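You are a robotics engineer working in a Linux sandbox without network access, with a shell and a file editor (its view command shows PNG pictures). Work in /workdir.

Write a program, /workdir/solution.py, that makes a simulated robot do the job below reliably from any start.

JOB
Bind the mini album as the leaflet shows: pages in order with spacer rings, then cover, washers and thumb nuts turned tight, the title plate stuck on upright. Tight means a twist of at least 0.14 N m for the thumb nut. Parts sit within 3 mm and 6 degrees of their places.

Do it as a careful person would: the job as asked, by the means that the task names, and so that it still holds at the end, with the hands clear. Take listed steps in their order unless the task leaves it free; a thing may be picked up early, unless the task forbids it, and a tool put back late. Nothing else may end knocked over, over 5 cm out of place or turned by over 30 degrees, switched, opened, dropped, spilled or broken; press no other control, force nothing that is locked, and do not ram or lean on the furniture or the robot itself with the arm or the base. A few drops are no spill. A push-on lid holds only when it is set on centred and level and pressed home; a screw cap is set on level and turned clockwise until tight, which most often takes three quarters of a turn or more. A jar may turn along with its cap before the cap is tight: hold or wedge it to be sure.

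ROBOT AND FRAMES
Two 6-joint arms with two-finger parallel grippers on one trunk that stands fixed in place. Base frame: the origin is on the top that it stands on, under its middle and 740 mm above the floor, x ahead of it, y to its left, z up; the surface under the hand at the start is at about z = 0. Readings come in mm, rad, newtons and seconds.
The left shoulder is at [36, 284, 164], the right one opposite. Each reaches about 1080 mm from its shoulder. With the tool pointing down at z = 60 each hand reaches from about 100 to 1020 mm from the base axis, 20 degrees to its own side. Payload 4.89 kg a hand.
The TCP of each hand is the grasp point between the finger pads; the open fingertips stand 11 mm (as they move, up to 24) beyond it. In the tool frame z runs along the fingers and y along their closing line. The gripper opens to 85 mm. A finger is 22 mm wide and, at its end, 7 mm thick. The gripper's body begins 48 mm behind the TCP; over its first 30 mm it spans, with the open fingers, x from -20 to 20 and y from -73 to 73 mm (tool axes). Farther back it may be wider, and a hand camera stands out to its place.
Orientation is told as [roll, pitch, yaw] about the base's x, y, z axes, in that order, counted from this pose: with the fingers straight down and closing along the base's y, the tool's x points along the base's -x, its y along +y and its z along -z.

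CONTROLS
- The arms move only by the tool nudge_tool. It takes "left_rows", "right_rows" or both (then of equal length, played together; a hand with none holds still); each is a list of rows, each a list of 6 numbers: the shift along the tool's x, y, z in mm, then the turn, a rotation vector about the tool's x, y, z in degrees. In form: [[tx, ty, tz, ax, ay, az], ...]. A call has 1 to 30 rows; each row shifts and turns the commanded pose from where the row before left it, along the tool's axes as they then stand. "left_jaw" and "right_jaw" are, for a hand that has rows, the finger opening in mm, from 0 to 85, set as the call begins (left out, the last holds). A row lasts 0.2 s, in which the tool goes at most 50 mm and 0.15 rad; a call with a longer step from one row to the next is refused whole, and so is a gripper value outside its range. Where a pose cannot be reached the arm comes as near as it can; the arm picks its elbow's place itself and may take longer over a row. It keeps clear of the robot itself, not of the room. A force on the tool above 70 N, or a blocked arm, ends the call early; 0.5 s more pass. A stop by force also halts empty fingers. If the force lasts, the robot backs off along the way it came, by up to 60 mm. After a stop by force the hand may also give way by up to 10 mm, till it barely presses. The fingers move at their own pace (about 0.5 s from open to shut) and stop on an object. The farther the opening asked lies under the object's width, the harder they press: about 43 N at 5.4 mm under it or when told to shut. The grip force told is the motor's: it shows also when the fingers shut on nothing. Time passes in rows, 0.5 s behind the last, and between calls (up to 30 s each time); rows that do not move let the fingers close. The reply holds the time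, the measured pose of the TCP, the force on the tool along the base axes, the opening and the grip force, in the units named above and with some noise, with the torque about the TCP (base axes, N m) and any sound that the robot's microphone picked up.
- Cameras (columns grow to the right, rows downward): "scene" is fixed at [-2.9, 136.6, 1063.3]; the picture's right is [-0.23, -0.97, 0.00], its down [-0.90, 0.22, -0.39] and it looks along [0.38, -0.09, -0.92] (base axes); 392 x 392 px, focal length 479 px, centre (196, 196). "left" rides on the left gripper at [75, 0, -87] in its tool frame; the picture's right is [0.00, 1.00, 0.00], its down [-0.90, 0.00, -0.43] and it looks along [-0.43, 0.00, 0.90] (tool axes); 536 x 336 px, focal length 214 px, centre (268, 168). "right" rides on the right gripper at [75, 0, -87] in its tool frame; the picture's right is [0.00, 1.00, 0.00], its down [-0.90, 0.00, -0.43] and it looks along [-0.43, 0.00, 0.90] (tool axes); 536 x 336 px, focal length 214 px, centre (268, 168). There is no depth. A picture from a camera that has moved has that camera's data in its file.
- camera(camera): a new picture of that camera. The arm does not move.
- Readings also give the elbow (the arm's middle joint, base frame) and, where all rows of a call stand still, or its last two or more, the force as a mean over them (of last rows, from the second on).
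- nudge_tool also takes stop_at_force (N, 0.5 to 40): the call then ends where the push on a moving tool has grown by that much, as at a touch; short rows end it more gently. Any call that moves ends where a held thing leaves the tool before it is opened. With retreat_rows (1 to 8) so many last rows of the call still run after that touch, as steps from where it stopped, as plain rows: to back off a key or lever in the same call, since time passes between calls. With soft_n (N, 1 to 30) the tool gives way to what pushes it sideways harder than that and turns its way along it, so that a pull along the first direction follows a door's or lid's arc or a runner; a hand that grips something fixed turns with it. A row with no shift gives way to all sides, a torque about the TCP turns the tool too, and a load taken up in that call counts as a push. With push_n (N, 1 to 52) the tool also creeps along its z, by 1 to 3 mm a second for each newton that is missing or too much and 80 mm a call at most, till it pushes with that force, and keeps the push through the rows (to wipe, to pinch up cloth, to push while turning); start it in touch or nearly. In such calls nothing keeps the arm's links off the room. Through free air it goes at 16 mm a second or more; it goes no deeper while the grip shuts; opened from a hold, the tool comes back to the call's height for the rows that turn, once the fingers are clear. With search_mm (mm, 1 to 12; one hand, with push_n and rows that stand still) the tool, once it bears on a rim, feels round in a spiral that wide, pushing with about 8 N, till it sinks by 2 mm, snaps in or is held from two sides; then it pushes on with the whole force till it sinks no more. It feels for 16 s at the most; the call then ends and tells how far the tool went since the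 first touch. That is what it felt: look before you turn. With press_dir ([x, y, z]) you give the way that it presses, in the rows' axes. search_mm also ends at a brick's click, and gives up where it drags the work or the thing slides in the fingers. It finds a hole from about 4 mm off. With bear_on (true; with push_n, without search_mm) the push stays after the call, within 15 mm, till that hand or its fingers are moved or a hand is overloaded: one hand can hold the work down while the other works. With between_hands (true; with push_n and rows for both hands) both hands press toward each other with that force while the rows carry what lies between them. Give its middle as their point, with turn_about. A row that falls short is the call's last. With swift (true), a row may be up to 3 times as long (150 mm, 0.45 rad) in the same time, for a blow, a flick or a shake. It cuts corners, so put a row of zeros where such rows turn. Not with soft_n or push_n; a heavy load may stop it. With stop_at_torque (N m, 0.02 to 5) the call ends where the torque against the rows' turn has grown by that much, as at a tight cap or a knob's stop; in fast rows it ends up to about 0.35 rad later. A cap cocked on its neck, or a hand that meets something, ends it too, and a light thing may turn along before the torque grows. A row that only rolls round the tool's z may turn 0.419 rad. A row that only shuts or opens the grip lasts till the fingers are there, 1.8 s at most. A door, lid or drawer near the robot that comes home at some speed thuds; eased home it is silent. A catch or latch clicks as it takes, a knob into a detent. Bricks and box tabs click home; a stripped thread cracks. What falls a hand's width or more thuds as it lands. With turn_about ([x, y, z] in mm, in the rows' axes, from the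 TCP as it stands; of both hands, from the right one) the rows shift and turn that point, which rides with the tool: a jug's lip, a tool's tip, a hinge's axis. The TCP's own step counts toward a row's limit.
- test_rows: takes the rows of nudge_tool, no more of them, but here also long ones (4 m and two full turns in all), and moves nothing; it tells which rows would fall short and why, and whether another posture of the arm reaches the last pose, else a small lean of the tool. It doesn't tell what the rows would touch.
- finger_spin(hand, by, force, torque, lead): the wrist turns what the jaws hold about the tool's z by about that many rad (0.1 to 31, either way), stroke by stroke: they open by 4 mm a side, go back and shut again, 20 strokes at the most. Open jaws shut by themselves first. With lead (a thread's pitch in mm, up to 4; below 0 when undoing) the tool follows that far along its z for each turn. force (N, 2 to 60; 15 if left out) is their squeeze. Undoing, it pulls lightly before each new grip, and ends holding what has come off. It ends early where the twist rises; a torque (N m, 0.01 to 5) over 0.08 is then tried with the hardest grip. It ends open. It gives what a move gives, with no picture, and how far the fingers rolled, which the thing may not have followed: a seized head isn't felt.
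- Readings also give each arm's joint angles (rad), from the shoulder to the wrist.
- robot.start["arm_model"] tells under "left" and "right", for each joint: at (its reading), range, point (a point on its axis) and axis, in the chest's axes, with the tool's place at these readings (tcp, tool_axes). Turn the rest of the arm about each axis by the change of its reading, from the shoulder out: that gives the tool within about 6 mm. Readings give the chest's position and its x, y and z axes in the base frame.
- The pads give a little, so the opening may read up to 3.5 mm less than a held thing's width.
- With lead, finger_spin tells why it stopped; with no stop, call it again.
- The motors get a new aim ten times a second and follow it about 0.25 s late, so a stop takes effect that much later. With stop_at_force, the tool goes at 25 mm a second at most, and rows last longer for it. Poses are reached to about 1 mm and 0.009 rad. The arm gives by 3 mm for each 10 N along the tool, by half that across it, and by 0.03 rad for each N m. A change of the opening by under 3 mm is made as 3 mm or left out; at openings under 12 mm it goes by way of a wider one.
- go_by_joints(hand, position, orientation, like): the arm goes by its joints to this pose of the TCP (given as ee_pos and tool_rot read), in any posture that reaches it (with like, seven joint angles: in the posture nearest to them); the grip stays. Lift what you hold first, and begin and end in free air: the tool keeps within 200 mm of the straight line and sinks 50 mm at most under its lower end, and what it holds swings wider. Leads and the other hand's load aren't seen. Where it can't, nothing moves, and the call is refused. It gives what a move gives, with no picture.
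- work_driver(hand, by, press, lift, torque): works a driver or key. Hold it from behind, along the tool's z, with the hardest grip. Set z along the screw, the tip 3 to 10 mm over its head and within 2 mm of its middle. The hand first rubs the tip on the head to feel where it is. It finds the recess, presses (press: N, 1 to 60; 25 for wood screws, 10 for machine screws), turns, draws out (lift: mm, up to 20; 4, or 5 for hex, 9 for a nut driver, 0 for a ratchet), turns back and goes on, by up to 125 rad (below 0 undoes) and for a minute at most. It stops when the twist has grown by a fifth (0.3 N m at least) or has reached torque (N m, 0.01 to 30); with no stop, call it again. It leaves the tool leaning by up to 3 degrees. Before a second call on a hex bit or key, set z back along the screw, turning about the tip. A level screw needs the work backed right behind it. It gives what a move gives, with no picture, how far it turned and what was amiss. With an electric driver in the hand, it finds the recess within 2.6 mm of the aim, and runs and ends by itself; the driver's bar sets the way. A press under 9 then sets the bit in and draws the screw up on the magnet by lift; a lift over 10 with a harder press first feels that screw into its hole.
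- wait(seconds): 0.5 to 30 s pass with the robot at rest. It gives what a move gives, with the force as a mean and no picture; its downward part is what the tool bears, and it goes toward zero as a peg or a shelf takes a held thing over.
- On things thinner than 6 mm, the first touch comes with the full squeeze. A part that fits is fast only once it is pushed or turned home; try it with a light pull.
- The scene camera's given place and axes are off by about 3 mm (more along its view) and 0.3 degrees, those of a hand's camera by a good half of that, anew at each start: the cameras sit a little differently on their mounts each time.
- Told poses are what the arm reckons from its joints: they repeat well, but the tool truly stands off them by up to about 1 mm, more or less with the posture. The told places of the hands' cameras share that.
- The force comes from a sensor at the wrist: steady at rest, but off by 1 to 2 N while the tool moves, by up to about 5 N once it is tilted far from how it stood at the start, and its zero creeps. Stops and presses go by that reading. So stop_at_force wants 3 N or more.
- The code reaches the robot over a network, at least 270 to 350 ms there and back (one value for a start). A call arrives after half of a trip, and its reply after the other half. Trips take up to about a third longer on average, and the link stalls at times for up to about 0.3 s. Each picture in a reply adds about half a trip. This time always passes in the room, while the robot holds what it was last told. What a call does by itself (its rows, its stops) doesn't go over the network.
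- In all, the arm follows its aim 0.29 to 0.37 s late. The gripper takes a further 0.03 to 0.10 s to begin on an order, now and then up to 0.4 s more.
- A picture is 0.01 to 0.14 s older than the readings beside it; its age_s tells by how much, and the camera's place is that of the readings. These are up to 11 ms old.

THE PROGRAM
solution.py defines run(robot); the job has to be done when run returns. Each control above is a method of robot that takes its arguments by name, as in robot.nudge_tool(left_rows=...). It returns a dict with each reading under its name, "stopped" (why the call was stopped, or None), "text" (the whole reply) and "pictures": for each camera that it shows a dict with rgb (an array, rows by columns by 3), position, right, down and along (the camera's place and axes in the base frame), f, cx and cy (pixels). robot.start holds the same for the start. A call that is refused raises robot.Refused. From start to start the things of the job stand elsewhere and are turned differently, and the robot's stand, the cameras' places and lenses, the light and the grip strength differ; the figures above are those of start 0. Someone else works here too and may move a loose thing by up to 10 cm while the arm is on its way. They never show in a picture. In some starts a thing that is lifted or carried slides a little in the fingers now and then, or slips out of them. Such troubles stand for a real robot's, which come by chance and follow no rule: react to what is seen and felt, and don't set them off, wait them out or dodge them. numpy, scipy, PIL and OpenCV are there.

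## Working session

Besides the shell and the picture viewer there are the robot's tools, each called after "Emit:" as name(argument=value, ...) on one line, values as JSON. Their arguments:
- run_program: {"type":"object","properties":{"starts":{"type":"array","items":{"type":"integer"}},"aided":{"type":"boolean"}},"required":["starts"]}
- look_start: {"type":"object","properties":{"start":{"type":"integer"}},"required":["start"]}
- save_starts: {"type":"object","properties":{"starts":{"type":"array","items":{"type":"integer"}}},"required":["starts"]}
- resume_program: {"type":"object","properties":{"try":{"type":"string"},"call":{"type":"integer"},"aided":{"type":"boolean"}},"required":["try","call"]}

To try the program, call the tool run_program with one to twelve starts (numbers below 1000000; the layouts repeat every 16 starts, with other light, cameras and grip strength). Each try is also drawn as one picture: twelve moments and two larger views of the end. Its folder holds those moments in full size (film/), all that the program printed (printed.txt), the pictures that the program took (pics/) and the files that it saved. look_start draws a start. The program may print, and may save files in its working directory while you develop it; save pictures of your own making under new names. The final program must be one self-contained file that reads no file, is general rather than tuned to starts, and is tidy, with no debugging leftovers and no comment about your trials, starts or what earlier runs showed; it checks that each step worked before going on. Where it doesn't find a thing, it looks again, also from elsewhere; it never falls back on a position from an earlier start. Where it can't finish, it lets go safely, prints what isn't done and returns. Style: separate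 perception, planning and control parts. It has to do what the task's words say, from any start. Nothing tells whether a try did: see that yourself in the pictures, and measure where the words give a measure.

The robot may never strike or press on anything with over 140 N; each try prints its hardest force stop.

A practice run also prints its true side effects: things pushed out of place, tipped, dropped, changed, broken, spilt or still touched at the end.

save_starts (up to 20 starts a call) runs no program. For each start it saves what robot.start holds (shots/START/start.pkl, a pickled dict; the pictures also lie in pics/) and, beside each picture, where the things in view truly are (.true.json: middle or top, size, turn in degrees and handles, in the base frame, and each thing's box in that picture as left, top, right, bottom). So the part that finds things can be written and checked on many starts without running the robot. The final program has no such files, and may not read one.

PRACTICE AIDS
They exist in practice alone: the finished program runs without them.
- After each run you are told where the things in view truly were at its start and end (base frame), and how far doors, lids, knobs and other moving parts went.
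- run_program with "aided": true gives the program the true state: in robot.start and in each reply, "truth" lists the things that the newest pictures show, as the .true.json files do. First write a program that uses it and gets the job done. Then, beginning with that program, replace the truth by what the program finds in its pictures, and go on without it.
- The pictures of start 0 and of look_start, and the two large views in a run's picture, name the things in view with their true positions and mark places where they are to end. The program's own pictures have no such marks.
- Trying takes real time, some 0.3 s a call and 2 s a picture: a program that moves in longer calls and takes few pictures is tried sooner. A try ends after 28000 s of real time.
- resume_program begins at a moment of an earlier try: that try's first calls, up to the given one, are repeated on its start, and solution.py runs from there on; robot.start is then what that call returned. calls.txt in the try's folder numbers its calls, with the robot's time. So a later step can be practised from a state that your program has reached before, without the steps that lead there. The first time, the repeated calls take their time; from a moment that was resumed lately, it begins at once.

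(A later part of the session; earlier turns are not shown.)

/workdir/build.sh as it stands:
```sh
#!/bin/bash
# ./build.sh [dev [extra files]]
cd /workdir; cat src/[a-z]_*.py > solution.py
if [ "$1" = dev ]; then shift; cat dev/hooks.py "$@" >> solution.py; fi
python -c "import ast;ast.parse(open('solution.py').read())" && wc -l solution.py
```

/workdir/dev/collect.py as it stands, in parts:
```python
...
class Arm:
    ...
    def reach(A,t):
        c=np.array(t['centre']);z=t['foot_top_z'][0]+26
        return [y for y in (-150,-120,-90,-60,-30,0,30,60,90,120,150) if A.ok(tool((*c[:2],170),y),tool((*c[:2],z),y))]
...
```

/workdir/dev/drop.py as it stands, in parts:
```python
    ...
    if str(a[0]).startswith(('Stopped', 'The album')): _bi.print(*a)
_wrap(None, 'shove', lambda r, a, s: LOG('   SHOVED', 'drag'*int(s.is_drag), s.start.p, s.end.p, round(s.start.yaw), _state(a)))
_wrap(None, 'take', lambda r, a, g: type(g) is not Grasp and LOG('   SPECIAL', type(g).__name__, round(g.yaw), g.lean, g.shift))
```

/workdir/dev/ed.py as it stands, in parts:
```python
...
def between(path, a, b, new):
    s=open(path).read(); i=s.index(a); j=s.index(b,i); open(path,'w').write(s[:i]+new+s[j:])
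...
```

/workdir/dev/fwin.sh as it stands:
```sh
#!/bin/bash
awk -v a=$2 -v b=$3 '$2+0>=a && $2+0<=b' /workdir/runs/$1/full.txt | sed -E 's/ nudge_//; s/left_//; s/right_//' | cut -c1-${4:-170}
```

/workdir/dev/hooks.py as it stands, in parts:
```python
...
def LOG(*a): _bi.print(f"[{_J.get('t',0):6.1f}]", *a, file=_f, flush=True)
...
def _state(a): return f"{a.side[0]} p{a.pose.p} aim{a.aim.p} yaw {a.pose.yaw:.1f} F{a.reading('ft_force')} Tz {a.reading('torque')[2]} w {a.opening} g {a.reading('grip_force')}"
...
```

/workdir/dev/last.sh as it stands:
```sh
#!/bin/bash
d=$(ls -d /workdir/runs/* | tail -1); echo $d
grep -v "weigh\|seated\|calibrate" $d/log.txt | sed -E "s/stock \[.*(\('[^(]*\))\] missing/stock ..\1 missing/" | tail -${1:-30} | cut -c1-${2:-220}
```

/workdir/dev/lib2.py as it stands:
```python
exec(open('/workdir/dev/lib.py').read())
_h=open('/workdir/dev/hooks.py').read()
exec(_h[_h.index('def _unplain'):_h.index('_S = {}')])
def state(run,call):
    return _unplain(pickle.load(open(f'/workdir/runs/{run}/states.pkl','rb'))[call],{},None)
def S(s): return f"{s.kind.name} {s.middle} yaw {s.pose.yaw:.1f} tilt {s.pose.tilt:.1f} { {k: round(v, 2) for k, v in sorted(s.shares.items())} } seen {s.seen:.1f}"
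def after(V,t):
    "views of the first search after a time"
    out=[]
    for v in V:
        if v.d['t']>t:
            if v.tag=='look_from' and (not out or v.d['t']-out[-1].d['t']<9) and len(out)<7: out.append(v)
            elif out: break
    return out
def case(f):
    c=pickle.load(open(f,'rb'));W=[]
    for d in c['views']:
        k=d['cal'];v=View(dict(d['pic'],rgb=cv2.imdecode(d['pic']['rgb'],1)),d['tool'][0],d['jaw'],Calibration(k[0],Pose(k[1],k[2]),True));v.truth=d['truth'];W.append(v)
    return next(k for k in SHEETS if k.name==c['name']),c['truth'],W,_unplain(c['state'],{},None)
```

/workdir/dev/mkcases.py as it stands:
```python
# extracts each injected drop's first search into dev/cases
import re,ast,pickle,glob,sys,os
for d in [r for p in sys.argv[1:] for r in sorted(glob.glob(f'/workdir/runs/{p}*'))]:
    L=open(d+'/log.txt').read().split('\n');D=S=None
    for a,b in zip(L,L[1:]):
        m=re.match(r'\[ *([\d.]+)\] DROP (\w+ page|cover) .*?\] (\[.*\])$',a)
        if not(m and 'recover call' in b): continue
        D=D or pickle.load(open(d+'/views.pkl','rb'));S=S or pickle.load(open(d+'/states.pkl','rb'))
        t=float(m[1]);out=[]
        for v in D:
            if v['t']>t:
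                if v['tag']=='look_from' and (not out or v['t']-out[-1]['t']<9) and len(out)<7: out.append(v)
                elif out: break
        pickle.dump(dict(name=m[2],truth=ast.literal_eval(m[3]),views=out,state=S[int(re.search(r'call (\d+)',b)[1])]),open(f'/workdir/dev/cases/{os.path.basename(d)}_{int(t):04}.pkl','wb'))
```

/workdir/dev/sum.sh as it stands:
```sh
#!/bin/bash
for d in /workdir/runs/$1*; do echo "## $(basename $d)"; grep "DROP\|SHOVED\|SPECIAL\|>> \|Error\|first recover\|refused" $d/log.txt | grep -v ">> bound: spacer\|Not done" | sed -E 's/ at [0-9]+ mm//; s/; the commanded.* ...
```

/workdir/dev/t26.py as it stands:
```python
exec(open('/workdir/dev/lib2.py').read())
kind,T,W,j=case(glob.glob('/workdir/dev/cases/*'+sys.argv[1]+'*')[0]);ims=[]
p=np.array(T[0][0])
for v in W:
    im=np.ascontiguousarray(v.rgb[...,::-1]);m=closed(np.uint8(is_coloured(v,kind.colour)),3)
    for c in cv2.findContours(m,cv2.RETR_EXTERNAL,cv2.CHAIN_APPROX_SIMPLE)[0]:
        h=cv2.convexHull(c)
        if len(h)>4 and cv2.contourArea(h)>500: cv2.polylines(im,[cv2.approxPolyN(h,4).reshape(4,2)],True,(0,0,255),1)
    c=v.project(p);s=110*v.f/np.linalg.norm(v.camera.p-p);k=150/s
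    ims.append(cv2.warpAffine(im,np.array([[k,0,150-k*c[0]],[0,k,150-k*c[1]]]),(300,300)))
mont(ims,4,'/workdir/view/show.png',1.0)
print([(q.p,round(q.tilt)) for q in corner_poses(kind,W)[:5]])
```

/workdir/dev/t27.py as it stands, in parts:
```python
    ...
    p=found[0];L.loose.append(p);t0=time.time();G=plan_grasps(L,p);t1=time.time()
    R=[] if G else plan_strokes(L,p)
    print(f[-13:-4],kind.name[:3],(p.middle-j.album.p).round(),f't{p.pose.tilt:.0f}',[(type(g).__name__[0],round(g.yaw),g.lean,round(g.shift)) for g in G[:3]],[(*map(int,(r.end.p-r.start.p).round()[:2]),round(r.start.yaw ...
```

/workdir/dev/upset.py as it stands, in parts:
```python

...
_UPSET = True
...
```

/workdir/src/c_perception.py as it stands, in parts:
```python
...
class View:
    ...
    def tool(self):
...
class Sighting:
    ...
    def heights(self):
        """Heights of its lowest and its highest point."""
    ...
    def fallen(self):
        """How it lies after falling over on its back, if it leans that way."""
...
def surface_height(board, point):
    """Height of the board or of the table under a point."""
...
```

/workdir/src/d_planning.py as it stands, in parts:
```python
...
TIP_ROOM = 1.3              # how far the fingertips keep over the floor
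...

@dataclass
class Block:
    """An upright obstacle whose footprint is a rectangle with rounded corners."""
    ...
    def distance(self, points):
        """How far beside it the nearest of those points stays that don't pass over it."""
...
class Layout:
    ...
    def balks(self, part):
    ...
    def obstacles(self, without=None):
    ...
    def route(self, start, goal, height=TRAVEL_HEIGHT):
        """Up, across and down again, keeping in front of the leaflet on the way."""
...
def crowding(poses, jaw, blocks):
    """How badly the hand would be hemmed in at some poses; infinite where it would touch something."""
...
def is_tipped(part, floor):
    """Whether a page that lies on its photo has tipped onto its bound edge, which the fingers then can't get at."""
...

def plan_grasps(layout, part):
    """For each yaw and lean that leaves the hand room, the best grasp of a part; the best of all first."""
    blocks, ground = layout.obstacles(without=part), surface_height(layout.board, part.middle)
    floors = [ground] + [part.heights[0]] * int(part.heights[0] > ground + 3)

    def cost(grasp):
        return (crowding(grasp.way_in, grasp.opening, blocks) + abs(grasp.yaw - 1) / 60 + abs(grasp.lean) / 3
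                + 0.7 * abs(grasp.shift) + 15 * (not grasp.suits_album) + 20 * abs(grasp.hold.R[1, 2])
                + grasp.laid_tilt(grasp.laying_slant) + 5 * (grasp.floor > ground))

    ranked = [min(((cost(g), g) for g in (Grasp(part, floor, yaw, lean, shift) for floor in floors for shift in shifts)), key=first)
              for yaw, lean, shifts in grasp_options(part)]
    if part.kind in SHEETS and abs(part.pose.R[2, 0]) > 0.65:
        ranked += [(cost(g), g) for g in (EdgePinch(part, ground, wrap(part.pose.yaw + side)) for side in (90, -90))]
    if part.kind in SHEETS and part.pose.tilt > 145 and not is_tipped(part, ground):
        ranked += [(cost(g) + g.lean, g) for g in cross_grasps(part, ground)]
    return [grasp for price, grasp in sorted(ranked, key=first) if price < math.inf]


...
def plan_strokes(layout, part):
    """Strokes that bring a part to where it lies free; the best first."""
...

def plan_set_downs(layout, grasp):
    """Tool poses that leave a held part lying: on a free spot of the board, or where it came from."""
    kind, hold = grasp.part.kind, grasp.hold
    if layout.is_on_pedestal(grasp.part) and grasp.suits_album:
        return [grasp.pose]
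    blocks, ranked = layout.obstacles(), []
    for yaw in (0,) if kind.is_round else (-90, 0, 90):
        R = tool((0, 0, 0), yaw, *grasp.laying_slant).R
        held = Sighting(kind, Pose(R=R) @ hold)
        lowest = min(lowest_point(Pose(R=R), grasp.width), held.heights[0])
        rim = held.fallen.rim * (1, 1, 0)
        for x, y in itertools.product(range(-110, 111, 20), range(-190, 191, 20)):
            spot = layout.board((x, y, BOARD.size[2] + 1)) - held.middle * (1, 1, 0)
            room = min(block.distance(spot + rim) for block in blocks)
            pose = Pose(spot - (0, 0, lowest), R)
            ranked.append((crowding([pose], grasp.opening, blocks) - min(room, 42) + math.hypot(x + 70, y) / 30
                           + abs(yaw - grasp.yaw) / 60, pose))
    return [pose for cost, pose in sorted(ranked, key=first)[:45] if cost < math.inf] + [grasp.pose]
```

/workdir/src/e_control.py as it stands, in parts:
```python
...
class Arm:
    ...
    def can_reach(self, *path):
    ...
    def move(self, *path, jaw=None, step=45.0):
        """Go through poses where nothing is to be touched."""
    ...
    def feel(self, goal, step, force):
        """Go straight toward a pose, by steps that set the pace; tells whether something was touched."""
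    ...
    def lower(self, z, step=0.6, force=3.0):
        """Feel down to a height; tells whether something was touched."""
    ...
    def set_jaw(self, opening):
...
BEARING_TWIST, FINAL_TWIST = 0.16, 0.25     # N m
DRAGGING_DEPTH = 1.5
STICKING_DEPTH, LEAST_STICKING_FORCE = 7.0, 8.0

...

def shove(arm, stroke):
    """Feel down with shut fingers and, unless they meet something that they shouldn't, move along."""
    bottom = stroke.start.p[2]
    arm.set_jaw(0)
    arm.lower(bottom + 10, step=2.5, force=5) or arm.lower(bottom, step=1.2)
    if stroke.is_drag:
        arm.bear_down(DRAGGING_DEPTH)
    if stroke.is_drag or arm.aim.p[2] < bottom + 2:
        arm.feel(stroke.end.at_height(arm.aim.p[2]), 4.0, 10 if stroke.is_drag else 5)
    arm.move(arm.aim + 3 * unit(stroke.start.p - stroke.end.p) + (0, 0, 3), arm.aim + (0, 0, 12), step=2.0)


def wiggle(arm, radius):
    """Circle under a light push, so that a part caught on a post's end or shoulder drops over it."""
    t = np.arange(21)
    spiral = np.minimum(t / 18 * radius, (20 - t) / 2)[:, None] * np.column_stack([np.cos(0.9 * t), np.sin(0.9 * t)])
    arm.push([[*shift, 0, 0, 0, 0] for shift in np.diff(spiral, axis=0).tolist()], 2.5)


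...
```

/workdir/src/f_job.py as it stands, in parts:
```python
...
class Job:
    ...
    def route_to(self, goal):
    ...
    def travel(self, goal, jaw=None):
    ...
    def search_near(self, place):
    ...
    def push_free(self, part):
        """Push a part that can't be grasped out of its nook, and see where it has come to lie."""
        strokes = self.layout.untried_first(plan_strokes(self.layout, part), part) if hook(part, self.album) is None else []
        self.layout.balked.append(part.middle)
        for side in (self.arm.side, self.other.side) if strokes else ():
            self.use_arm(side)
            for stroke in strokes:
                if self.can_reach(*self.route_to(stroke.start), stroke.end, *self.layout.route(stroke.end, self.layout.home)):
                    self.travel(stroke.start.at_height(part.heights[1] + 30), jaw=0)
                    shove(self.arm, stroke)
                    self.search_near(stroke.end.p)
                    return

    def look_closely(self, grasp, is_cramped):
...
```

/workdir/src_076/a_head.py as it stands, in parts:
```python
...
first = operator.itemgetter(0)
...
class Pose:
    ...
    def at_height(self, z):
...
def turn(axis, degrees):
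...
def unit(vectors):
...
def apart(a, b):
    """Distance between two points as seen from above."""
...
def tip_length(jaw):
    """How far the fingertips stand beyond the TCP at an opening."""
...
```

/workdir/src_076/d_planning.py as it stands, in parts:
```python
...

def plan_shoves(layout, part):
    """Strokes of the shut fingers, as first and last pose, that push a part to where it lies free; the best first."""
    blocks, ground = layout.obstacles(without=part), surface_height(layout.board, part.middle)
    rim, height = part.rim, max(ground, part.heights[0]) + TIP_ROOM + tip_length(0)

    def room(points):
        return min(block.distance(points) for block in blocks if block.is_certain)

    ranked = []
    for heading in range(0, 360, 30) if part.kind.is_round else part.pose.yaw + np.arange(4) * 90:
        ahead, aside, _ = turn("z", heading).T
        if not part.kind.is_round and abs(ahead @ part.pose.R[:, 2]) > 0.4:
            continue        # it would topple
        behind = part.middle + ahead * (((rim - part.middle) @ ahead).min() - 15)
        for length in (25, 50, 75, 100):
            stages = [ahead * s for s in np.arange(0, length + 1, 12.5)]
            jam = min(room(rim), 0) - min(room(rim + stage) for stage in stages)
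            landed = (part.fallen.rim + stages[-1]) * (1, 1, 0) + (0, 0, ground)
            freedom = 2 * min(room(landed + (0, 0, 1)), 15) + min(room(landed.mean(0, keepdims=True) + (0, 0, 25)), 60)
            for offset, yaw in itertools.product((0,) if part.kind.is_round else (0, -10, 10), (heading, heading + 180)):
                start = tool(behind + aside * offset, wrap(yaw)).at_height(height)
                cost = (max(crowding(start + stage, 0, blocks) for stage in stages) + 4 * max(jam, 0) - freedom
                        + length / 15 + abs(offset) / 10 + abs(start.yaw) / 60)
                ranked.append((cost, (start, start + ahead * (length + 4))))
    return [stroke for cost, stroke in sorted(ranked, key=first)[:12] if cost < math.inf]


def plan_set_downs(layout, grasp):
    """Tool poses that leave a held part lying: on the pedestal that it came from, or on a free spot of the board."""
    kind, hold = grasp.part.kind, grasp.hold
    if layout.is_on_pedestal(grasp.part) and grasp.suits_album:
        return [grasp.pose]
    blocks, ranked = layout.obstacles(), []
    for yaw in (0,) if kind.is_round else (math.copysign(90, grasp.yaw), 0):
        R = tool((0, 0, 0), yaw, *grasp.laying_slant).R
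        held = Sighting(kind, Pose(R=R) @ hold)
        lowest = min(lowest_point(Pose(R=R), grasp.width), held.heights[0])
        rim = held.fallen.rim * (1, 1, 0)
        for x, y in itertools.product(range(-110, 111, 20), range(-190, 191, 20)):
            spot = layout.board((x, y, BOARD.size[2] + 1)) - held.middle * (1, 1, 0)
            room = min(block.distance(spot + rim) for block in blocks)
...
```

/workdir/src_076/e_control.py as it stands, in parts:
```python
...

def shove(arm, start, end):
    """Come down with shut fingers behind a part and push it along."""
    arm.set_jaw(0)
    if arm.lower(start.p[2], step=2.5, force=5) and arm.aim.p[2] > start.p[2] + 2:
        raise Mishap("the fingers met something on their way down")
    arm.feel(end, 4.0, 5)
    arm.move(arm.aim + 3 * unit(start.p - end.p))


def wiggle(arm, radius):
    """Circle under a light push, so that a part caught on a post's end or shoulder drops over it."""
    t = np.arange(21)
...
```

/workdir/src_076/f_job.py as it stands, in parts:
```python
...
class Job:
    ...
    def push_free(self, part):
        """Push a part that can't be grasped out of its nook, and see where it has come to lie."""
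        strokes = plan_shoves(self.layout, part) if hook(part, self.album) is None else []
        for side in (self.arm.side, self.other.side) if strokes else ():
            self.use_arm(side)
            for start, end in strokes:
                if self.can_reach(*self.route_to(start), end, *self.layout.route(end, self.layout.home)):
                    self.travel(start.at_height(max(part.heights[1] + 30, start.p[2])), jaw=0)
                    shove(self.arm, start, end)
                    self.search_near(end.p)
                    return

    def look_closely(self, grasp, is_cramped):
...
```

```bash
cd /workdir && dev/last.sh 60 200 | grep "stock\|SHOV\|SPEC\|>>"
```

```text
[1073.0] stock ..('page', 379, 80, 19, 0.96, 159) missing []
[1106.5]    SHOVED drag [396.04  79.44  33.4 ] [424.95  77.19  33.4 ] -4 l p[425.3  77.4  61.8] aim[425.02  77.23  62.44] yaw -4.4 F[0.3, -0.3, -0.6] Tz -0.01 w 0.0 g 33.2
[1128.8] stock ..('page', 378, 80, 19, 0.98, 155) missing []
[1128.8] >> yellow page at 34 mm: neither hand could get at it
[1168.1]    SHOVED drag [383.42 141.91  33.4 ] [390.91 245.64  33.4 ] 86 l p[390.7 246.6  51.7] aim[390.87 245.83  51.86] yaw 86.1 F[0.8, 0.9, -0.9] Tz 0.0 w 0.0 g 33.9
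[1198.0] stock ..('ring', 131, 219, 6, 0.9, 34) missing ['yellow page']
[1198.0] >> yellow page at 34 mm: neither hand could get at it
[1266.6] stock ..('page', 378, 80, 18, 0.84, 154) missing []
[1299.4]    SHOVED drag [383.19 142.08  33.4 ] [390.52 245.82  33.4 ] 86 l p[390.9 245.5  51.8] aim[390.6  245.75  51.56] yaw 85.9 F[0.5, -0.4, 0.1] Tz 0.0 w 0.0 g 34.1
[1329.3] stock ..('ring', 131, 219, 6, 0.9, 34) missing ['yellow page']
[1329.3] >> yellow page at 34 mm: neither hand could get at it
[1397.6] stock ..('page', 379, 80, 19, 0.91, 157) missing []
[1424.9]    SHOVED  [365.09   6.2   33.4 ] [372.3  109.95  33.4 ] -4 l p[369.8  73.5  45.7] aim[369.64  73.74  45.54] yaw -4.2 F[1.2, -0.1, -0.7] Tz -0.01 w 0.0 g 27.5
[1452.8] stock ..('page', 381, 148, 13, 0.99, 179) missing []
[1452.8] >> yellow page at 34 mm: neither hand could get at it
[1452.8] >> Stopped: the yellow page at 34 mm couldn't be bound
[1461.2] >> Not done: yellow page at 34 mm; spacer ring on the left post at 36 mm; spacer ring on the right post at 36 mm; purple page at 44 mm; spacer ring on the left post at 47 mm; spacer ring on t
```

```bash
cd /workdir && dev/fwin.sh 083_start1077 1088 1107 150;  dev/fwin.sh 083_start1077 1145 1169 150
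```

```text
648 1092.4 l 5 {'jaw': 0.0} [396.5, 79.4, 69.6] [0.0, 0.0, -0.077] [0.4, 0.1, 0.5] 0.0 32.8 []
649 1094.0 l 3 {'jaw': 0.0} [396.5, 79.4, 69.7] [0.0, 0.0, -0.077] [0.5, 0.1, 0.6] 0.0 33.0 []
650 1096.9 l 11 {'stop_at_force': 5} [397.1, 79.8, 52.1] [0.002, 0.0, -0.077] [-0.1, 0.7, 1.5] 0.0 32.8 ['stopped in row 10 (left hand): the force on 
651 1101.1 l 16 {} [396.6, 79.4, 51.5] [0.0, 0.0, -0.077] [0.0, 0.2, 4.6] 0.0 33.0 []
652 1103.7 l 8 {'stop_at_force': 10} [425.3, 77.3, 50.0] [0.0, 0.0, -0.079] [-0.1, -0.5, 0.0] 0.0 33.2 []
653 1106.5 l 9 {} [425.3, 77.4, 61.8] [0.0, 0.0, -0.077] [0.3, -0.3, -0.6] 0.0 33.2 []
677 1148.3 l 16 {'jaw': 0.0} [383.2, 141.9, 68.2] [0.002, 0.002, 1.503] [0.8, 0.0, -0.4] 0.0 33.4 []
678 1149.9 l 3 {'jaw': 0.0} [383.3, 141.9, 68.3] [0.002, 0.002, 1.503] [0.5, 0.0, -0.5] 0.0 33.3 []
679 1152.9 l 10 {'stop_at_force': 5} [383.6, 141.8, 43.2] [0.002, 0.002, 1.503] [0.1, -0.7, 0.2] 0.0 33.1 []
680 1154.8 l 9 {'stop_at_force': 3.0} [383.8, 141.8, 41.4] [0.002, 0.002, 1.503] [0.4, 0.1, 1.5] 0.0 33.3 ['stopped in row 5 (left hand): the force on
681 1159.0 l 16 {} [383.8, 141.8, 41.1] [0.002, 0.003, 1.503] [0.6, 0.0, 3.3] 0.0 30.6 []
682 1165.3 l 27 {'stop_at_force': 10} [391.3, 247.0, 40.2] [0.002, 0.003, 1.503] [0.2, 0.0, 0.5] 0.0 32.7 []
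683 1168.1 l 9 {} [390.7, 246.6, 51.7] [0.002, 0.002, 1.503] [0.8, 0.9, -0.9] 0.0 33.9 []
```

```bash
cd /workdir && export OMP_NUM_THREADS=1; python - <<'EOF'
import sys; sys.path.insert(0,'dev'); from ed import *
between(P,'@dataclass\nclass Stroke:','def plan_set_downs','''def plan_shoves(layout, part):
    """Strokes of the shut fingers, as first and last pose, that push a part to where it lies free; the best first."""
    blocks, ground = layout.obstacles(without=part), surface_height(layout.board, part.middle)
    solids, rim, lowest = [block for block in blocks if block.is_certain], part.rim, max(ground, part.heights[0])

    def room(points):
        return min(block.distance(points) for block in solids)

    def merit(stages):
        jam = min(room(rim), 0) - min(room(rim + stage) for stage in stages)
        landed = (part.fallen.rim + stages[-1]) * (1, 1, 0) + (0, 0, ground + 1)
        return (min(room(landed.mean(0, keepdims=True) + (0, 0, 24)), 60) - 4 * max(jam, 0) - len(stages)
                - sum(2 * max(15 - block.distance(landed), 0) for block in solids))

    def strokes(heading):
        """The strokes of one way; those with other yaws than the best are for when that is out of reach."""
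        ahead, aside, _ = turn("z", heading).T
        stages = max((np.outer(np.arange(0, length + 1, 12.5), ahead) for length in (25, 50, 75, 100)), key=merit)
        behind = part.middle + ahead * (((rim - part.middle) @ ahead).min() - 15)
        behind[2] = lowest + TIP_ROOM + tip_length(0)

        def cost(start):
            return crowding([start + stage for stage in stages], 0, blocks) + apart(start.p, behind) / 3 + yaw_cost(start.yaw)

        starts = [min((tool(behind + aside * offset, heading + about) for offset in (0, -9, 9)), key=cost)
                  for about in range(0, 360, 90)]
        return [(cost(start) - merit(stages) + 40 * n, (start, start + stages[-1] + 4 * ahead))
                for n, start in enumerate(sorted(starts, key=cost))]

    ways = range(0, 360, 30) if part.kind.is_round else [        # across a steep slope it would topple
        heading for heading in part.pose.yaw + np.arange(4) * 90 if abs(turn("z", heading)[:, 0] @ part.pose.R[:, 2]) < 0.4]
    ranked = [stroke for heading in ways for stroke in strokes(heading)]
    if is_tipped(part, lowest) and not layout.balks(part):      # a touch on its raised side may rock it flat
        for about in (0, 180):
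            pose = tool(part.pose((-13, 0, 0)), part.pose.yaw + about).at_height(lowest + part.kind.size[2] - 1 + tip_length(0))
            ranked.append((crowding([pose], 0, blocks) + yaw_cost(pose.yaw) - 100, (pose, pose)))
    return [stroke for cost, stroke in sorted(ranked, key=first) if cost < math.inf]


''')
sub(P,'''def plan_grasps(layout, part):''','''def yaw_cost(yaw):
    """The wrist has most freedom at yaw 0, and none is left half a turn from there."""
    return abs(yaw - 1) / 60 if abs(yaw) < 171 else math.inf


def plan_grasps(layout, part):''')
sub(P,'+ abs(grasp.yaw - 1) / 60 +','+ yaw_cost(grasp.yaw) +')
between(C,'def shove(arm, stroke):','def wiggle','''def shove(arm, start, end):
    """Feel down with shut fingers and, unless they meet something, push along."""
    arm.set_jaw(0)
    arm.lower(start.p[2] + 10, step=2.5, force=5) or arm.lower(start.p[2], step=1.2)
    if arm.aim.p[2] < start.p[2] + 2 and end is not start:
        arm.feel(end, 4.0, 5)
        arm.move(arm.aim + 3 * unit(start.p - end.p))
    arm.move(arm.aim + (0, 0, 10), step=2.0)


''')
sub(C,'DRAGGING_DEPTH = 1.5\n','')
sub(J,'''            for stroke in strokes:
                if self.can_reach(*self.route_to(stroke.start), stroke.end, *self.layout.route(stroke.end, self.layout.home)):
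                    self.travel(stroke.start.at_height(part.heights[1] + 30), jaw=0)
                    shove(self.arm, stroke)
                    self.search_near(stroke.end.p)
                    return
''','''            for start, end in strokes:
                if self.can_reach(*self.route_to(start), end, *self.layout.route(end, self.layout.home)):
                    self.travel(start.at_height(max(part.heights[1] + 30, start.p[2])), jaw=0)
                    shove(self.arm, start, end)
                    self.search_near(end.p)
                    return
''')
sub(J,'plan_strokes(','plan_shoves(')
for f in ('dev/upset.py','dev/stress.py','dev/drop.py'):
    sub(f,"lambda r, a, s: LOG('   SHOVED', 'drag'*int(s.is_drag), s.start.p, s.end.p, round(s.start.yaw), _state(a))","lambda r, a, s, e: LOG('   SHOVED', s.p, e.p, round(s.yaw), _state(a))")
sub('dev/t27.py','plan_strokes','plan_shoves'); sub('dev/t27.py','[(*map(int,(r.end.p-r.start.p).round()[:2]),round(r.start.yaw),"drag"*int(r.is_drag)) for r in R[:6]]','[(*map(int,(b.p-a.p).round()[:2]),round(a.yaw)) for a,b in R[:6]]')
EOF
for c in 1074_0546 1075_1621 1077_1033 1079_0961; do python dev/t27.py $c | tail -1; done; dev/fwin.sh 082_start1082 1196 1213 170
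```

```text
1074_0546 gre [-61. -34.  15.] t160 [] [(0, 0, -1), (-1, -104, -1), (-1, -104, 89), (1, 79, -1), (-1, -104, -91), (1, 79, 89)] 0.0 1.0
1075_1621 pur [ 21. -61.  33.] t56 [] [(-4, -79, -3), (1, 29, -3), (1, 29, 87), (1, 29, -93)] 0.1 0.4
1077_1033 yel [39. -4. 20.] t159 [] [(0, 0, -4), (-8, -104, -4)] 0.0 1.4
1079_0961 yel [38. 33. 16.] t4 [] [(1, -29, 2), (-1, 29, 2), (1, -29, -88), (-1, 29, -88), (1, -29, 92), (-1, 29, 92)] 0.1 0.8
798 1198.1 l 7 {'stop_at_force': 3.0} [421.1, 71.4, 35.0] [0.0, 0.002, 3.142] [1.6, 0.6, 0.6] 0.0 22.4 ['stopped in row 7 (left hand): the force on the tool changed by as
799 1202.2 l 16 {} [421.1, 71.3, 34.9] [0.0, 0.002, 3.142] [1.6, 0.7, 2.3] 0.0 22.5 []
800 1204.0 l 30 {'stop_at_force': 10} [421.5, 63.0, 34.9] [-0.002, 0.0, 2.705] [4.9, 2.8, 2.5] 0.0 22.4 []
801 1205.1 l 20 {'stop_at_force': 10} [421.5, 63.0, 34.9] [-0.002, 0.0, 2.705] [4.5, 2.7, 2.5] 0.0 22.7 []
802 1207.8 l 9 {} [420.1, 62.0, 46.0] [-0.002, 0.002, 2.707] [1.0, 0.9, -1.1] 0.0 22.2 []
803 1209.3 l 3 {} [420.1, 62.0, 45.9] [-0.002, 0.002, 2.707] [1.2, 1.2, -1.1] 0.0 22.1 []
808 1212.1 l 25 {'jaw': 70.0} [419.4, 60.9, 121.6] [-0.01, 0.002, 2.699] [1.6, 1.1, -0.6] 70.5 0.1 []
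```

```bash
cd /workdir && export OMP_NUM_THREADS=1; python - <<'EOF'
import sys; sys.path.insert(0,'dev'); from ed import *
between(P,'    def strokes(heading):','    ways = range(0, 360, 30)','''    def strokes(heading):
        """The strokes of one way; those with other yaws than the best are for when that is out of reach."""
        ahead, aside, _ = turn("z", heading).T
        behind = part.middle + ahead * (((rim - part.middle) @ ahead).min() - 15)
        behind[2] = lowest + TIP_ROOM + tip_length(0)
        courses = [np.outer(np.arange(0, length + 1, 12.5), ahead) for length in (25, 50, 75, 100)]
        merits, best = [merit(stages) for stages in courses], []
        for about in range(0, 360, 90):
            starts = [tool(behind + aside * offset, heading + about) for offset in (0, -9, 9)]
            best.append(min(((crowding([start + stage for stage in stages], 0, blocks) + apart(start.p, behind) / 3
                              + yaw_cost(start.yaw) - gain, (start, start + stages[-1] + 4 * ahead))
                             for start in starts for stages, gain in zip(courses, merits)), key=first))
        return [(cost + 40 * n, stroke) for n, (cost, stroke) in enumerate(sorted(best, key=first))]

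''')
EOF
for c in 1074_0546 1075_1621 1077_1033 1079_0961; do python dev/t27.py $c | tail -1; done; ./build.sh dev dev/stress.py
```

```text
1074_0546 gre [-61. -34.  15.] t160 [] [(0, 0, -1), (-1, -104, -1), (-1, -104, 89), (1, 79, -1), (-1, -104, -91), (1, 79, 89)] 0.0 1.1
1075_1621 pur [ 21. -61.  33.] t56 [] [(-4, -79, -3), (1, 29, -3), (1, 29, 87), (-1, -29, 87), (1, 29, -93), (-1, -29, -93)] 0.1 0.6
1077_1033 yel [39. -4. 20.] t159 [] [(0, 0, -4), (-8, -104, -4), (2, 29, -4), (-2, -29, 86), (2, 29, 86), (-2, -29, -94)] 0.0 2.0
1079_0961 yel [38. 33. 16.] t4 [] [(1, -29, 2), (-1, 29, 2), (1, -29, -88), (-1, 29, -88), (1, -29, 92), (-1, 29, 92)] 0.1 1.6
2270 solution.py
```

Emit:
run_program(starts=[1088,1089,1090,1091,1092,1093], aided=true)

```text
start 1088: the program ran to its end; ended at 2221 s after 1432 calls; force stops 1, the hardest at 70 N; side effects: none; picture: runs/084_start1088/film.png
truly, at the start (base frame, mm): album page middle [370.0, -170.0, 21.0], turned -90.0 degrees; spacer ring middle [471.0, 23.0, 12.0], turned -134.0 degrees; spacer ring middle [281.0, 208.0, 12.0], turned 68.0 degrees; album page middle [265.0, 340.0, 21.0], turned -90.0 degrees; spacer ring middle [175.0, -5.0, 4.0], turned -117.0 degrees; spacer ring middle [135.0, 12.0, 4.0], turned -107.0 degrees; album page middle [470.0, 340.0, 21.0], turned -90.0 degrees; spacer ring middle [388.0, 233.0, 12.0], turned 178.0 degrees; spacer ring middle [340.0, -26.0, 12.0], turned -156.0 degrees; album page middle [265.0, -170.0, 21.0], turned -90.0 degrees; spacer ring middle [575.0, 354.0, 4.0], turned -108.0 degrees; spacer ring middle [200.0, -140.0, 12.0], turned -157.0 degrees; album front cover middle [471.0, -170.0, 18.0], turned -90.0 degrees; title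 plate middle [370.0, 340.0, 19.0], turned -90.0 degrees; flower washer middle [460.0, 210.0, 18.0], turned -90.0 degrees; flower washer middle [460.0, -40.0, 18.0], turned -90.0 degrees
truly, at the end (base frame, mm): album page middle [370.0, 84.0, 17.0], turned -90.0 degrees; album page middle [370.0, 84.0, 28.0], turned -90.0 degrees; album page middle [371.0, 84.0, 39.0], turned -90.0 degrees; album front cover middle [371.0, 84.0, 57.0], turned -90.0 degrees; title plate middle [370.0, 340.0, 19.0], turned -90.0 degrees; flower washer middle [460.0, 210.0, 18.0], turned -90.0 degrees; flower washer middle [460.0, -40.0, 18.0], turned -90.0 degrees; thumb nut middle [470.0, 145.0, 14.0], turned -90.0 degrees; thumb nut middle [347.0, 235.0, 14.0], turned -70.0 degrees; album back cover middle [371.0, 84.0, 40.0], turned -90.0 degrees; album project board middle [355.0, 85.0, 8.0], turned -90.0 degrees; album leaflet middle [616.0, 85.0, 133.0], turned -90.0 degrees
Stopped: test over

start 1089: the program ran to its end; ended at 1961 s after 1253 calls; force stops 0; side effects: none; picture: runs/084_start1089/film.png
truly, at the start (base frame, mm): album page middle [370.0, -170.0, 21.0], turned -90.0 degrees; spacer ring middle [555.0, 414.0, 4.0], turned -50.0 degrees; spacer ring middle [362.0, 205.0, 12.0], turned 8.0 degrees; album page middle [265.0, 340.0, 21.0], turned -90.0 degrees; spacer ring middle [265.0, 83.0, 12.0], turned 166.0 degrees; spacer ring middle [194.0, -242.0, 12.0], turned -54.0 degrees; album page middle [470.0, 340.0, 21.0], turned -90.0 degrees; spacer ring middle [334.0, -73.0, 12.0], turned -128.0 degrees; spacer ring middle [158.0, -25.0, 4.0], turned -15.0 degrees; album page middle [265.0, -170.0, 21.0], turned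 -90.0 degrees; spacer ring middle [116.0, 177.0, 4.0], turned 142.0 degrees; spacer ring middle [401.0, -25.0, 12.0], turned 82.0 degrees; album front cover middle [471.0, -170.0, 18.0], turned -90.0 degrees; title plate middle [370.0, 340.0, 19.0], turned -90.0 degrees; flower washer middle [460.0, 210.0, 18.0], turned -90.0 degrees; flower washer middle [460.0, -40.0, 18.0], turned -90.0 degrees
truly, at the end (base frame, mm): album page middle [370.0, 84.0, 17.0], turned -90.0 degrees; album page middle [370.0, 84.0, 28.0], turned -90.0 degrees; album page middle [370.0, 84.0, 39.0], turned -90.0 degrees; album front cover middle [370.0, 84.0, 57.0], turned -91.0 degrees; title plate middle [370.0, 340.0, 19.0], turned -90.0 degrees; flower washer middle [460.0, 210.0, 18.0], turned -90.0 degrees; flower washer middle [460.0, -40.0, 18.0], turned -90.0 degrees; thumb nut middle [488.0, 164.0, 14.0], turned 155.0 degrees; thumb nut middle [309.0, 168.0, 14.0], turned 80.0 degrees; album back cover middle [370.0, 84.0, 40.0], turned -90.0 degrees; album project board middle [355.0, 85.0, 8.0], turned -90.0 degrees; album leaflet middle [616.0, 85.0, 133.0], turned -90.0 degrees
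Stopped: test over

start 1090: the program ran to its end; ended at 1832 s after 1136 calls; force stops 0; side effects: none; picture: runs/084_start1090/film.png
truly, at the start (base frame, mm): album page middle [320.0, -170.0, 21.0], turned -90.0 degrees; spacer ring middle [208.0, -84.0, 12.0], turned 87.0 degrees; spacer ring middle [217.0, 39.0, 12.0], turned -77.0 degrees; album page middle [215.0, 340.0, 21.0], turned -90.0 degrees; spacer ring middle [142.0, 93.0, 12.0], turned 106.0 degrees; spacer ring middle [150.0, -204.0, 12.0], turned -109.0 degrees; album page middle [420.0, 340.0, 21.0], turned -90.0 degrees; spacer ring middle [360.0, -8.0, 12.0], turned 126.0 degrees; spacer ring middle [56.0, 158.0, 4.0], turned 90.0 degrees; album page middle [215.0, -170.0, 21.0], turned -90.0 degrees; spacer ring middle [309.0, 286.0, 12.0], turned -108.0 degrees; spacer ring middle [215.0, 170.0, 12.0], turned -32.0 degrees; album front cover middle [421.0, -170.0, 18.0], turned -90.0 degrees; title plate middle [320.0, 340.0, 19.0], turned -90.0 degrees; flower washer middle [410.0, 210.0, 18.0], turned -90.0 degrees; flower washer middle [410.0, -40.0, 18.0], turned -90.0 degrees
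truly, at the end (base frame, mm): album page middle [320.0, 85.0, 17.0], turned -90.0 degrees; spacer ring middle [208.0, -84.0, 12.0], turned 87.0 degrees; album page middle [320.0, 85.0, 28.0], turned -90.0 degrees; spacer ring middle [340.0, 43.0, 30.0], turned 108.0 degrees; spacer ring middle [150.0, -204.0, 12.0], turned -109.0 degrees; album page middle [358.0, 125.0, 36.0], turned -80.0 degrees; spacer ring middle [56.0, 158.0, 4.0], turned 90.0 degrees; album page middle [215.0, -170.0, 21.0], turned -90.0 degrees; spacer ring middle [309.0, 286.0, 12.0], turned -108.0 degrees; spacer ring middle [340.0, 127.0, 30.0], turned -31.0 degrees; album front cover middle [421.0, -170.0, 18.0], turned -90.0 degrees; title plate middle [320.0, 340.0, 19.0], turned -90.0 degrees; flower washer middle [410.0, 210.0, 18.0], turned -90.0 degrees; flower washer middle [410.0, -40.0, 18.0], turned -90.0 degrees; thumb nut middle [393.0, 248.0, 14.0], turned -95.0 degrees; thumb nut middle [397.0, 123.0, 14.0], turned -84.0 degrees
Stopped: no loose yellow page is to be seen

start 1091: the program ran to its end; ended at 1335 s after 814 calls; force stops 0; side effects: none; picture: runs/084_start1091/film.png
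truly, at the start (base frame, mm): album page middle [320.0, -220.0, 21.0], turned -90.0 degrees; spacer ring middle [93.0, -49.0, 4.0], turned -85.0 degrees; spacer ring middle [267.0, -189.0, 12.0], turned -94.0 degrees; album page middle [215.0, 290.0, 21.0], turned -90.0 degrees; spacer ring middle [112.0, 153.0, 4.0], turned -44.0 degrees; spacer ring middle [288.0, -107.0, 12.0], turned 1.0 degrees; album page middle [420.0, 290.0, 21.0], turned -90.0 degrees; spacer ring middle [167.0, -4.0, 12.0], turned 115.0 degrees; spacer ring middle [88.0, 112.0, 4.0], turned -123.0 degrees; album page middle [215.0, -220.0, 21.0], turned -90.0 degrees; spacer ring middle [224.0, -9.0, 12.0], turned -177.0 degrees; spacer ring middle [308.0, 206.0, 12.0], turned -14.0 degrees; album front cover middle [421.0, -220.0, 18.0], turned -90.0 degrees; title plate middle [320.0, 290.0, 19.0], turned -90.0 degrees; flower washer middle [410.0, 160.0, 18.0], turned -90.0 degrees; flower washer middle [410.0, -90.0, 18.0], turned -90.0 degrees
truly, at the end (base frame, mm): album page middle [320.0, 35.0, 17.0], turned -90.0 degrees; spacer ring middle [93.0, -49.0, 4.0], turned -85.0 degrees; spacer ring middle [267.0, -189.0, 12.0], turned -94.0 degrees; album page middle [320.0, 35.0, 28.0], turned -90.0 degrees; spacer ring middle [112.0, 153.0, 4.0], turned -44.0 degrees; album page middle [352.0, 99.0, 35.0], turned -69.0 degrees; spacer ring middle [339.0, -6.0, 30.0], turned 117.0 degrees; spacer ring middle [88.0, 112.0, 4.0], turned -123.0 degrees; album page middle [215.0, -220.0, 21.0], turned -90.0 degrees; spacer ring middle [339.0, 77.0, 30.0], turned -13.0 degrees; album front cover middle [421.0, -220.0, 18.0], turned -90.0 degrees; title plate middle [320.0,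 290.0, 19.0], turned -90.0 degrees; flower washer middle [410.0, 160.0, 18.0], turned -90.0 degrees; flower washer middle [410.0, -90.0, 18.0], turned -90.0 degrees; thumb nut middle [443.0, 114.0, 14.0], turned 16.0 degrees; thumb nut middle [148.0, -112.0, 14.0], turned 99.0 degrees
Stopped: no loose yellow page is to be seen

start 1092: the program ran to its end; ended at 2278 s after 1411 calls; force stops 0; side effects: none; picture: runs/084_start1092/film.png
truly, at the start (base frame, mm): album page middle [370.0, -270.0, 21.0], turned -90.0 degrees; spacer ring middle [414.0, 169.0, 12.0], turned 121.0 degrees; spacer ring middle [234.0, 34.0, 12.0], turned -148.0 degrees; album page middle [265.0, 240.0, 21.0], turned -90.0 degrees; spacer ring middle [229.0, -180.0, 12.0], turned -154.0 degrees; spacer ring middle [307.0, -47.0, 12.0], turned 133.0 degrees; album page middle [470.0, 240.0, 21.0], turned -90.0 degrees; spacer ring middle [385.0, 91.0, 12.0], turned 97.0 degrees; spacer ring middle [224.0, 144.0, 12.0], turned 93.0 degrees; album page middle [265.0, -270.0, 21.0], turned -90.0 degrees; spacer ring middle [158.0, 101.0, 4.0], turned -82.0 degrees; spacer ring middle [249.0, -11.0, 12.0], turned 27.0 degrees; album front cover middle [471.0, -270.0, 18.0], turned -90.0 degrees; title plate middle [370.0, 240.0, 19.0], turned -90.0 degrees; flower washer middle [460.0, 110.0, 18.0], turned -90.0 degrees; flower washer middle [460.0, -140.0, 18.0], turned -90.0 degrees
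truly, at the end (base frame, mm): album page middle [370.0, -15.0, 17.0], turned -89.0 degrees; album page middle [370.0, -15.0, 28.0], turned -89.0 degrees; album page middle [370.0, -15.0, 39.0], turned -89.0 degrees; album page middle [370.0, -15.0, 50.0], turned -89.0 degrees; album front cover middle [370.0, -15.0, 57.0], turned -90.0 degrees; title plate middle [370.0, 240.0, 19.0], turned -90.0 degrees; flower washer middle [460.0, 110.0, 18.0], turned -89.0 degrees; flower washer middle [460.0, -140.0, 18.0], turned -90.0 degrees; thumb nut middle [470.0, 45.0, 14.0], turned -90.0 degrees; thumb nut middle [388.0, -109.0, 14.0], turned -39.0 degrees; album back cover middle [370.0, -15.0, 40.0], turned -90.0 degrees; album project board middle [355.0, -15.0, 8.0], turned -90.0 degrees; album leaflet middle [616.0, -15.0, 133.0], turned -90.0 degrees
Stopped: test over

start 1093: the program ran to its end; ended at 2722 s after 1900 calls; force stops 0; side effects: none; picture: runs/084_start1093/film.png
truly, at the start (base frame, mm): album page middle [320.0, -170.0, 21.0], turned -90.0 degrees; spacer ring middle [157.0, -136.0, 12.0], turned -83.0 degrees; spacer ring middle [132.0, 219.0, 8.0], turned 158.0 degrees; album page middle [215.0, 340.0, 21.0], turned -90.0 degrees; album page middle [420.0, 340.0, 21.0], turned -90.0 degrees; album page middle [215.0, -170.0, 21.0], turned -90.0 degrees; album front cover middle [421.0, -170.0, 18.0], turned -90.0 degrees; title plate middle [320.0, 340.0, 19.0], turned -90.0 degrees; flower washer middle [410.0, 210.0, 18.0], turned -90.0 degrees; flower washer middle [410.0, -40.0, 18.0], turned -90.0 degrees; thumb nut middle [420.0, 145.0, 14.0], turned -90.0 degrees; thumb nut middle [399.0,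 55.0, 14.0], turned -73.0 degrees; album leaflet middle [566.0, 85.0, 133.0], turned -90.0 degrees; album back cover middle [320.0, 85.0, 40.0], turned -90.0 degrees; album project board middle [305.0, 85.0, 8.0], turned -90.0 degrees; purple t-shirt middle [283.0, 579.0, 32.0], its own corners (two of the hem, then the upper outer ends) [[204.0, 575.0, 1.0], [276.0, 583.0, 1.0], [332.0, 481.0, 1.0], [228.0, 656.0, 1.0]], the middle of its top edge [367.0, 557.0, 5.0], 20% lying open
truly, at the end (base frame, mm): album page middle [319.0, 85.0, 17.0], turned -90.0 degrees; album page middle [320.0, 85.0, 28.0], turned -90.0 degrees; album page middle [320.0, 85.0, 39.0], turned -90.0 degrees; album page middle [320.0, 85.0, 50.0], turned -90.0 degrees; album front cover middle [320.0, 85.0, 57.0], turned -90.0 degrees; title plate middle [320.0, 340.0, 19.0], turned -90.0 degrees; flower washer middle [410.0, 210.0, 18.0], turned -90.0 degrees; flower washer middle [410.0, -40.0, 18.0], turned -90.0 degrees; thumb nut middle [420.0, 145.0, 14.0], turned -90.0 degrees; thumb nut middle [401.0, 53.0, 14.0], turned -68.0 degrees; album back cover middle [320.0, 85.0, 40.0], turned -90.0 degrees; album project board middle [305.0, 85.0, 8.0], turned -90.0 degrees; album leaflet middle [566.0, 85.0, 133.0], turned -90.0 degrees
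Stopped: test over
```

```bash
cd /workdir; dev/sum.sh 084 130 | grep -v ">> bound" | sed -E 's/DROP (.*) \[[^]]*\] \[\(/DROP \1 /; s/\.0//g' | grep -v "laid down" | awk '/DROP/{last=$0; n++; next} {if(last!=""){print last; last=""}; print} END{print n" drops"}'
```

```text
## 084_start1088
[ 105] DROP orange page [329, 95, 17], -98, 6)]
[ 163.4] >> orange page: the fingers didn't close on it
[1337.1] DROP purple page [332, 53, 31], -78, 51)]
[1403.8]    SHOVED [307.22 124.53  33.4 ] [3186  71.62  33.4 ] 12
[1433.1] >> purple page: neither hand could get at it
[1471.9] DROP purple page [329, 101, 30], -96, 48)]
[1611.8]    SHOVED [263.25 148.15  33.4 ] [263.22 119.15  33.4 ] 0
[1641.6] >> purple page: neither hand could get at it
[1812.6] DROP cover [461, 66, 10], -89, 180)]
[1880.7]    SPECIAL CrossGrasp -89 -55 -43
[1973.3] >> cover: the left arm stopped: stopped in row 7 (left hand): the held thing left the tool
[2040.3]    SHOVED [307.45 154.7   33.4 ] [299.26  513  33.4 ] -5
[2069.6] >> cover: neither hand could get at it
[2101.2]    SPECIAL CrossGrasp -94 -55 -43
[2218.6] >> Stopped: test over
## 084_start1089
[ 108.7] DROP orange page [424, 156, 16], -74, 4)]
[ 269.3] >> orange page: it isn't where it was seen
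[1784.6] DROP cover [306, 135, 19], -107, 172)]
[1846.6]    SPECIAL CrossGrasp 73 -55 43
[1958] >> Stopped: test over
## 084_start1090
[ 108.1] DROP orange page [318, 136, 36], -107, 55)]
[ 242.1]    SHOVED [340.74 208.21  33.4 ] [332.34 180.46  33.4 ] -17
[ 276.7] >> orange page: neither hand could get at it
[ 391.8] >> orange page: the left arm stopped: stopped in row 16 (left hand): the held thing left the tool
[ 781.5] DROP green page [278, 109, 16], -87, 160)]
[ 841.6]    SHOVED [287.72 109.81  42.1 ] [287.72 109.81  42.1 ] 3
[ 872.1] >> green page: neither hand could get at it
[ 904.9]    SHOVED [270.66  33.76  33.4 ] [265.67 137.64  33.4 ] 3
[ 935.1] >> green page: neither hand could get at it
[ 965.9]    SPECIAL CrossGrasp -85 0 0
[1053.2]    SPECIAL CrossGrasp -90 -55 -43
[1281.1] >> yellow page: the left arm stopped: stopped in row 4 (left hand): the held thing left the tool
[1347.9]    SPECIAL CrossGrasp 47 -55 43
[1512.8] DROP yellow page [357, 126, 36], -80, 72)]
[1816.5] >> Stopped: no loose yellow page is to be seen
## 084_start1091
[ 115.1] DROP orange page [303, 47, 17], -87, 180)]
[ 177.7]    SPECIAL CrossGrasp -87 0 0
[ 258.2]    SPECIAL CrossGrasp -88 -55 -43
[1002.8] DROP yellow page [352, 99, 36], -70, 67)]
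[1320.7] >> Stopped: no loose yellow page is to be seen
## 084_start1092
[ 109] DROP orange page [353, 35, 17], -83, 0)]
[ 320.2] >> spacer ring on the left post: it isn't where it was seen
[ 863.8] DROP yellow page [422, 64, 15], -55, 171)]
[ 926.9]    SHOVED [430.25  711  42.1 ] [430.25  711  42.1 ] 35
[ 955.3] >> yellow page: neither hand could get at it
[ 988.8]    SPECIAL CrossGrasp 125 -42 43
[1155.5] DROP yellow page [427, 56, 20], -90, 5)]
[1318.4] >> yellow page: it isn't where it was seen
[1663.4] DROP purple page [286, -73, 13], -95, 180)]
[1730.3]    SPECIAL CrossGrasp -95 -55 -43
[1740.2] >> purple page: the left arm stopped: stopped in row 4 (left hand): the held thing left the tool
[1807.2]    SPECIAL CrossGrasp -99 -55 -43
[1817] >> purple page: the left arm stopped: stopped in row 4 (left hand): the held thing left the tool
[1883.2]    SPECIAL CrossGrasp -104 -55 -43
[2180.1] DROP cover [380, -96, 46], -95, 36)]
[2274.8] >> Stopped: test over
## 084_start1093
[ 127.5] DROP orange page [380, 72, 21], -106, 161)]
[ 195.5]    SHOVED [366.76  -2.61  33.4 ] [374.71  25.28  33.4 ] -16
[ 223.2] >> orange page: neither hand could get at it
[ 246.3]    SHOVED [388.58  96.98  42.1 ] [388.58  96.98  42.1 ] -10
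[ 274.6] >> orange page: neither hand could get at it
[ 305.9]    SHOVED [390.82 172.84  33.4 ] [385.87 144.26  33.4 ] 80
[ 335.4] >> orange page: neither hand could get at it
[ 368.9]    SHOVED [3877 148.81  33.4 ] [382.21 120.22  33.4 ] -10
[ 397] >> orange page: neither hand could get at it
[ 429]    SHOVED [382.55 122.78  33.4 ] [365.41  20.2   33.4 ] -9
[ 456.8] >> orange page: neither hand could get at it
[ 488.7]    SPECIAL CrossGrasp -100 -55 -43
[2350.8] DROP cover [271, 113, 24], -97, 31)]
[2421.6]    SHOVED [252.33  38.28  33.4 ] [264.68 141.54  33.4 ] -7
[2452.3] >> cover: neither hand could get at it
[2488.9] DROP cover [361, 12, 35], -107, 42)]
[2559.7]    SHOVED [3835  86.76  33.4 ] [367.39  358  33.4 ] -17
[2587.7] >> cover: neither hand could get at it
[2719.7] >> Stopped: test over
53 drops
```

```bash
cd /workdir && export OMP_NUM_THREADS=1; python dev/mkcases.py 084; python dev/t26.py 1090_1512; cp view/show.png view/a.png; python dev/t26.py 1091_1002; python -c "
import cv2,numpy as np
cv2.imwrite('view/show.png',np.vstack([cv2.imread('view/'+n+'.png') for n in ('a','show')]))"; grep -n "70 N\|above" runs/084_start1088/full.txt | cut -c1-260
```

```text
[]
[]
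```

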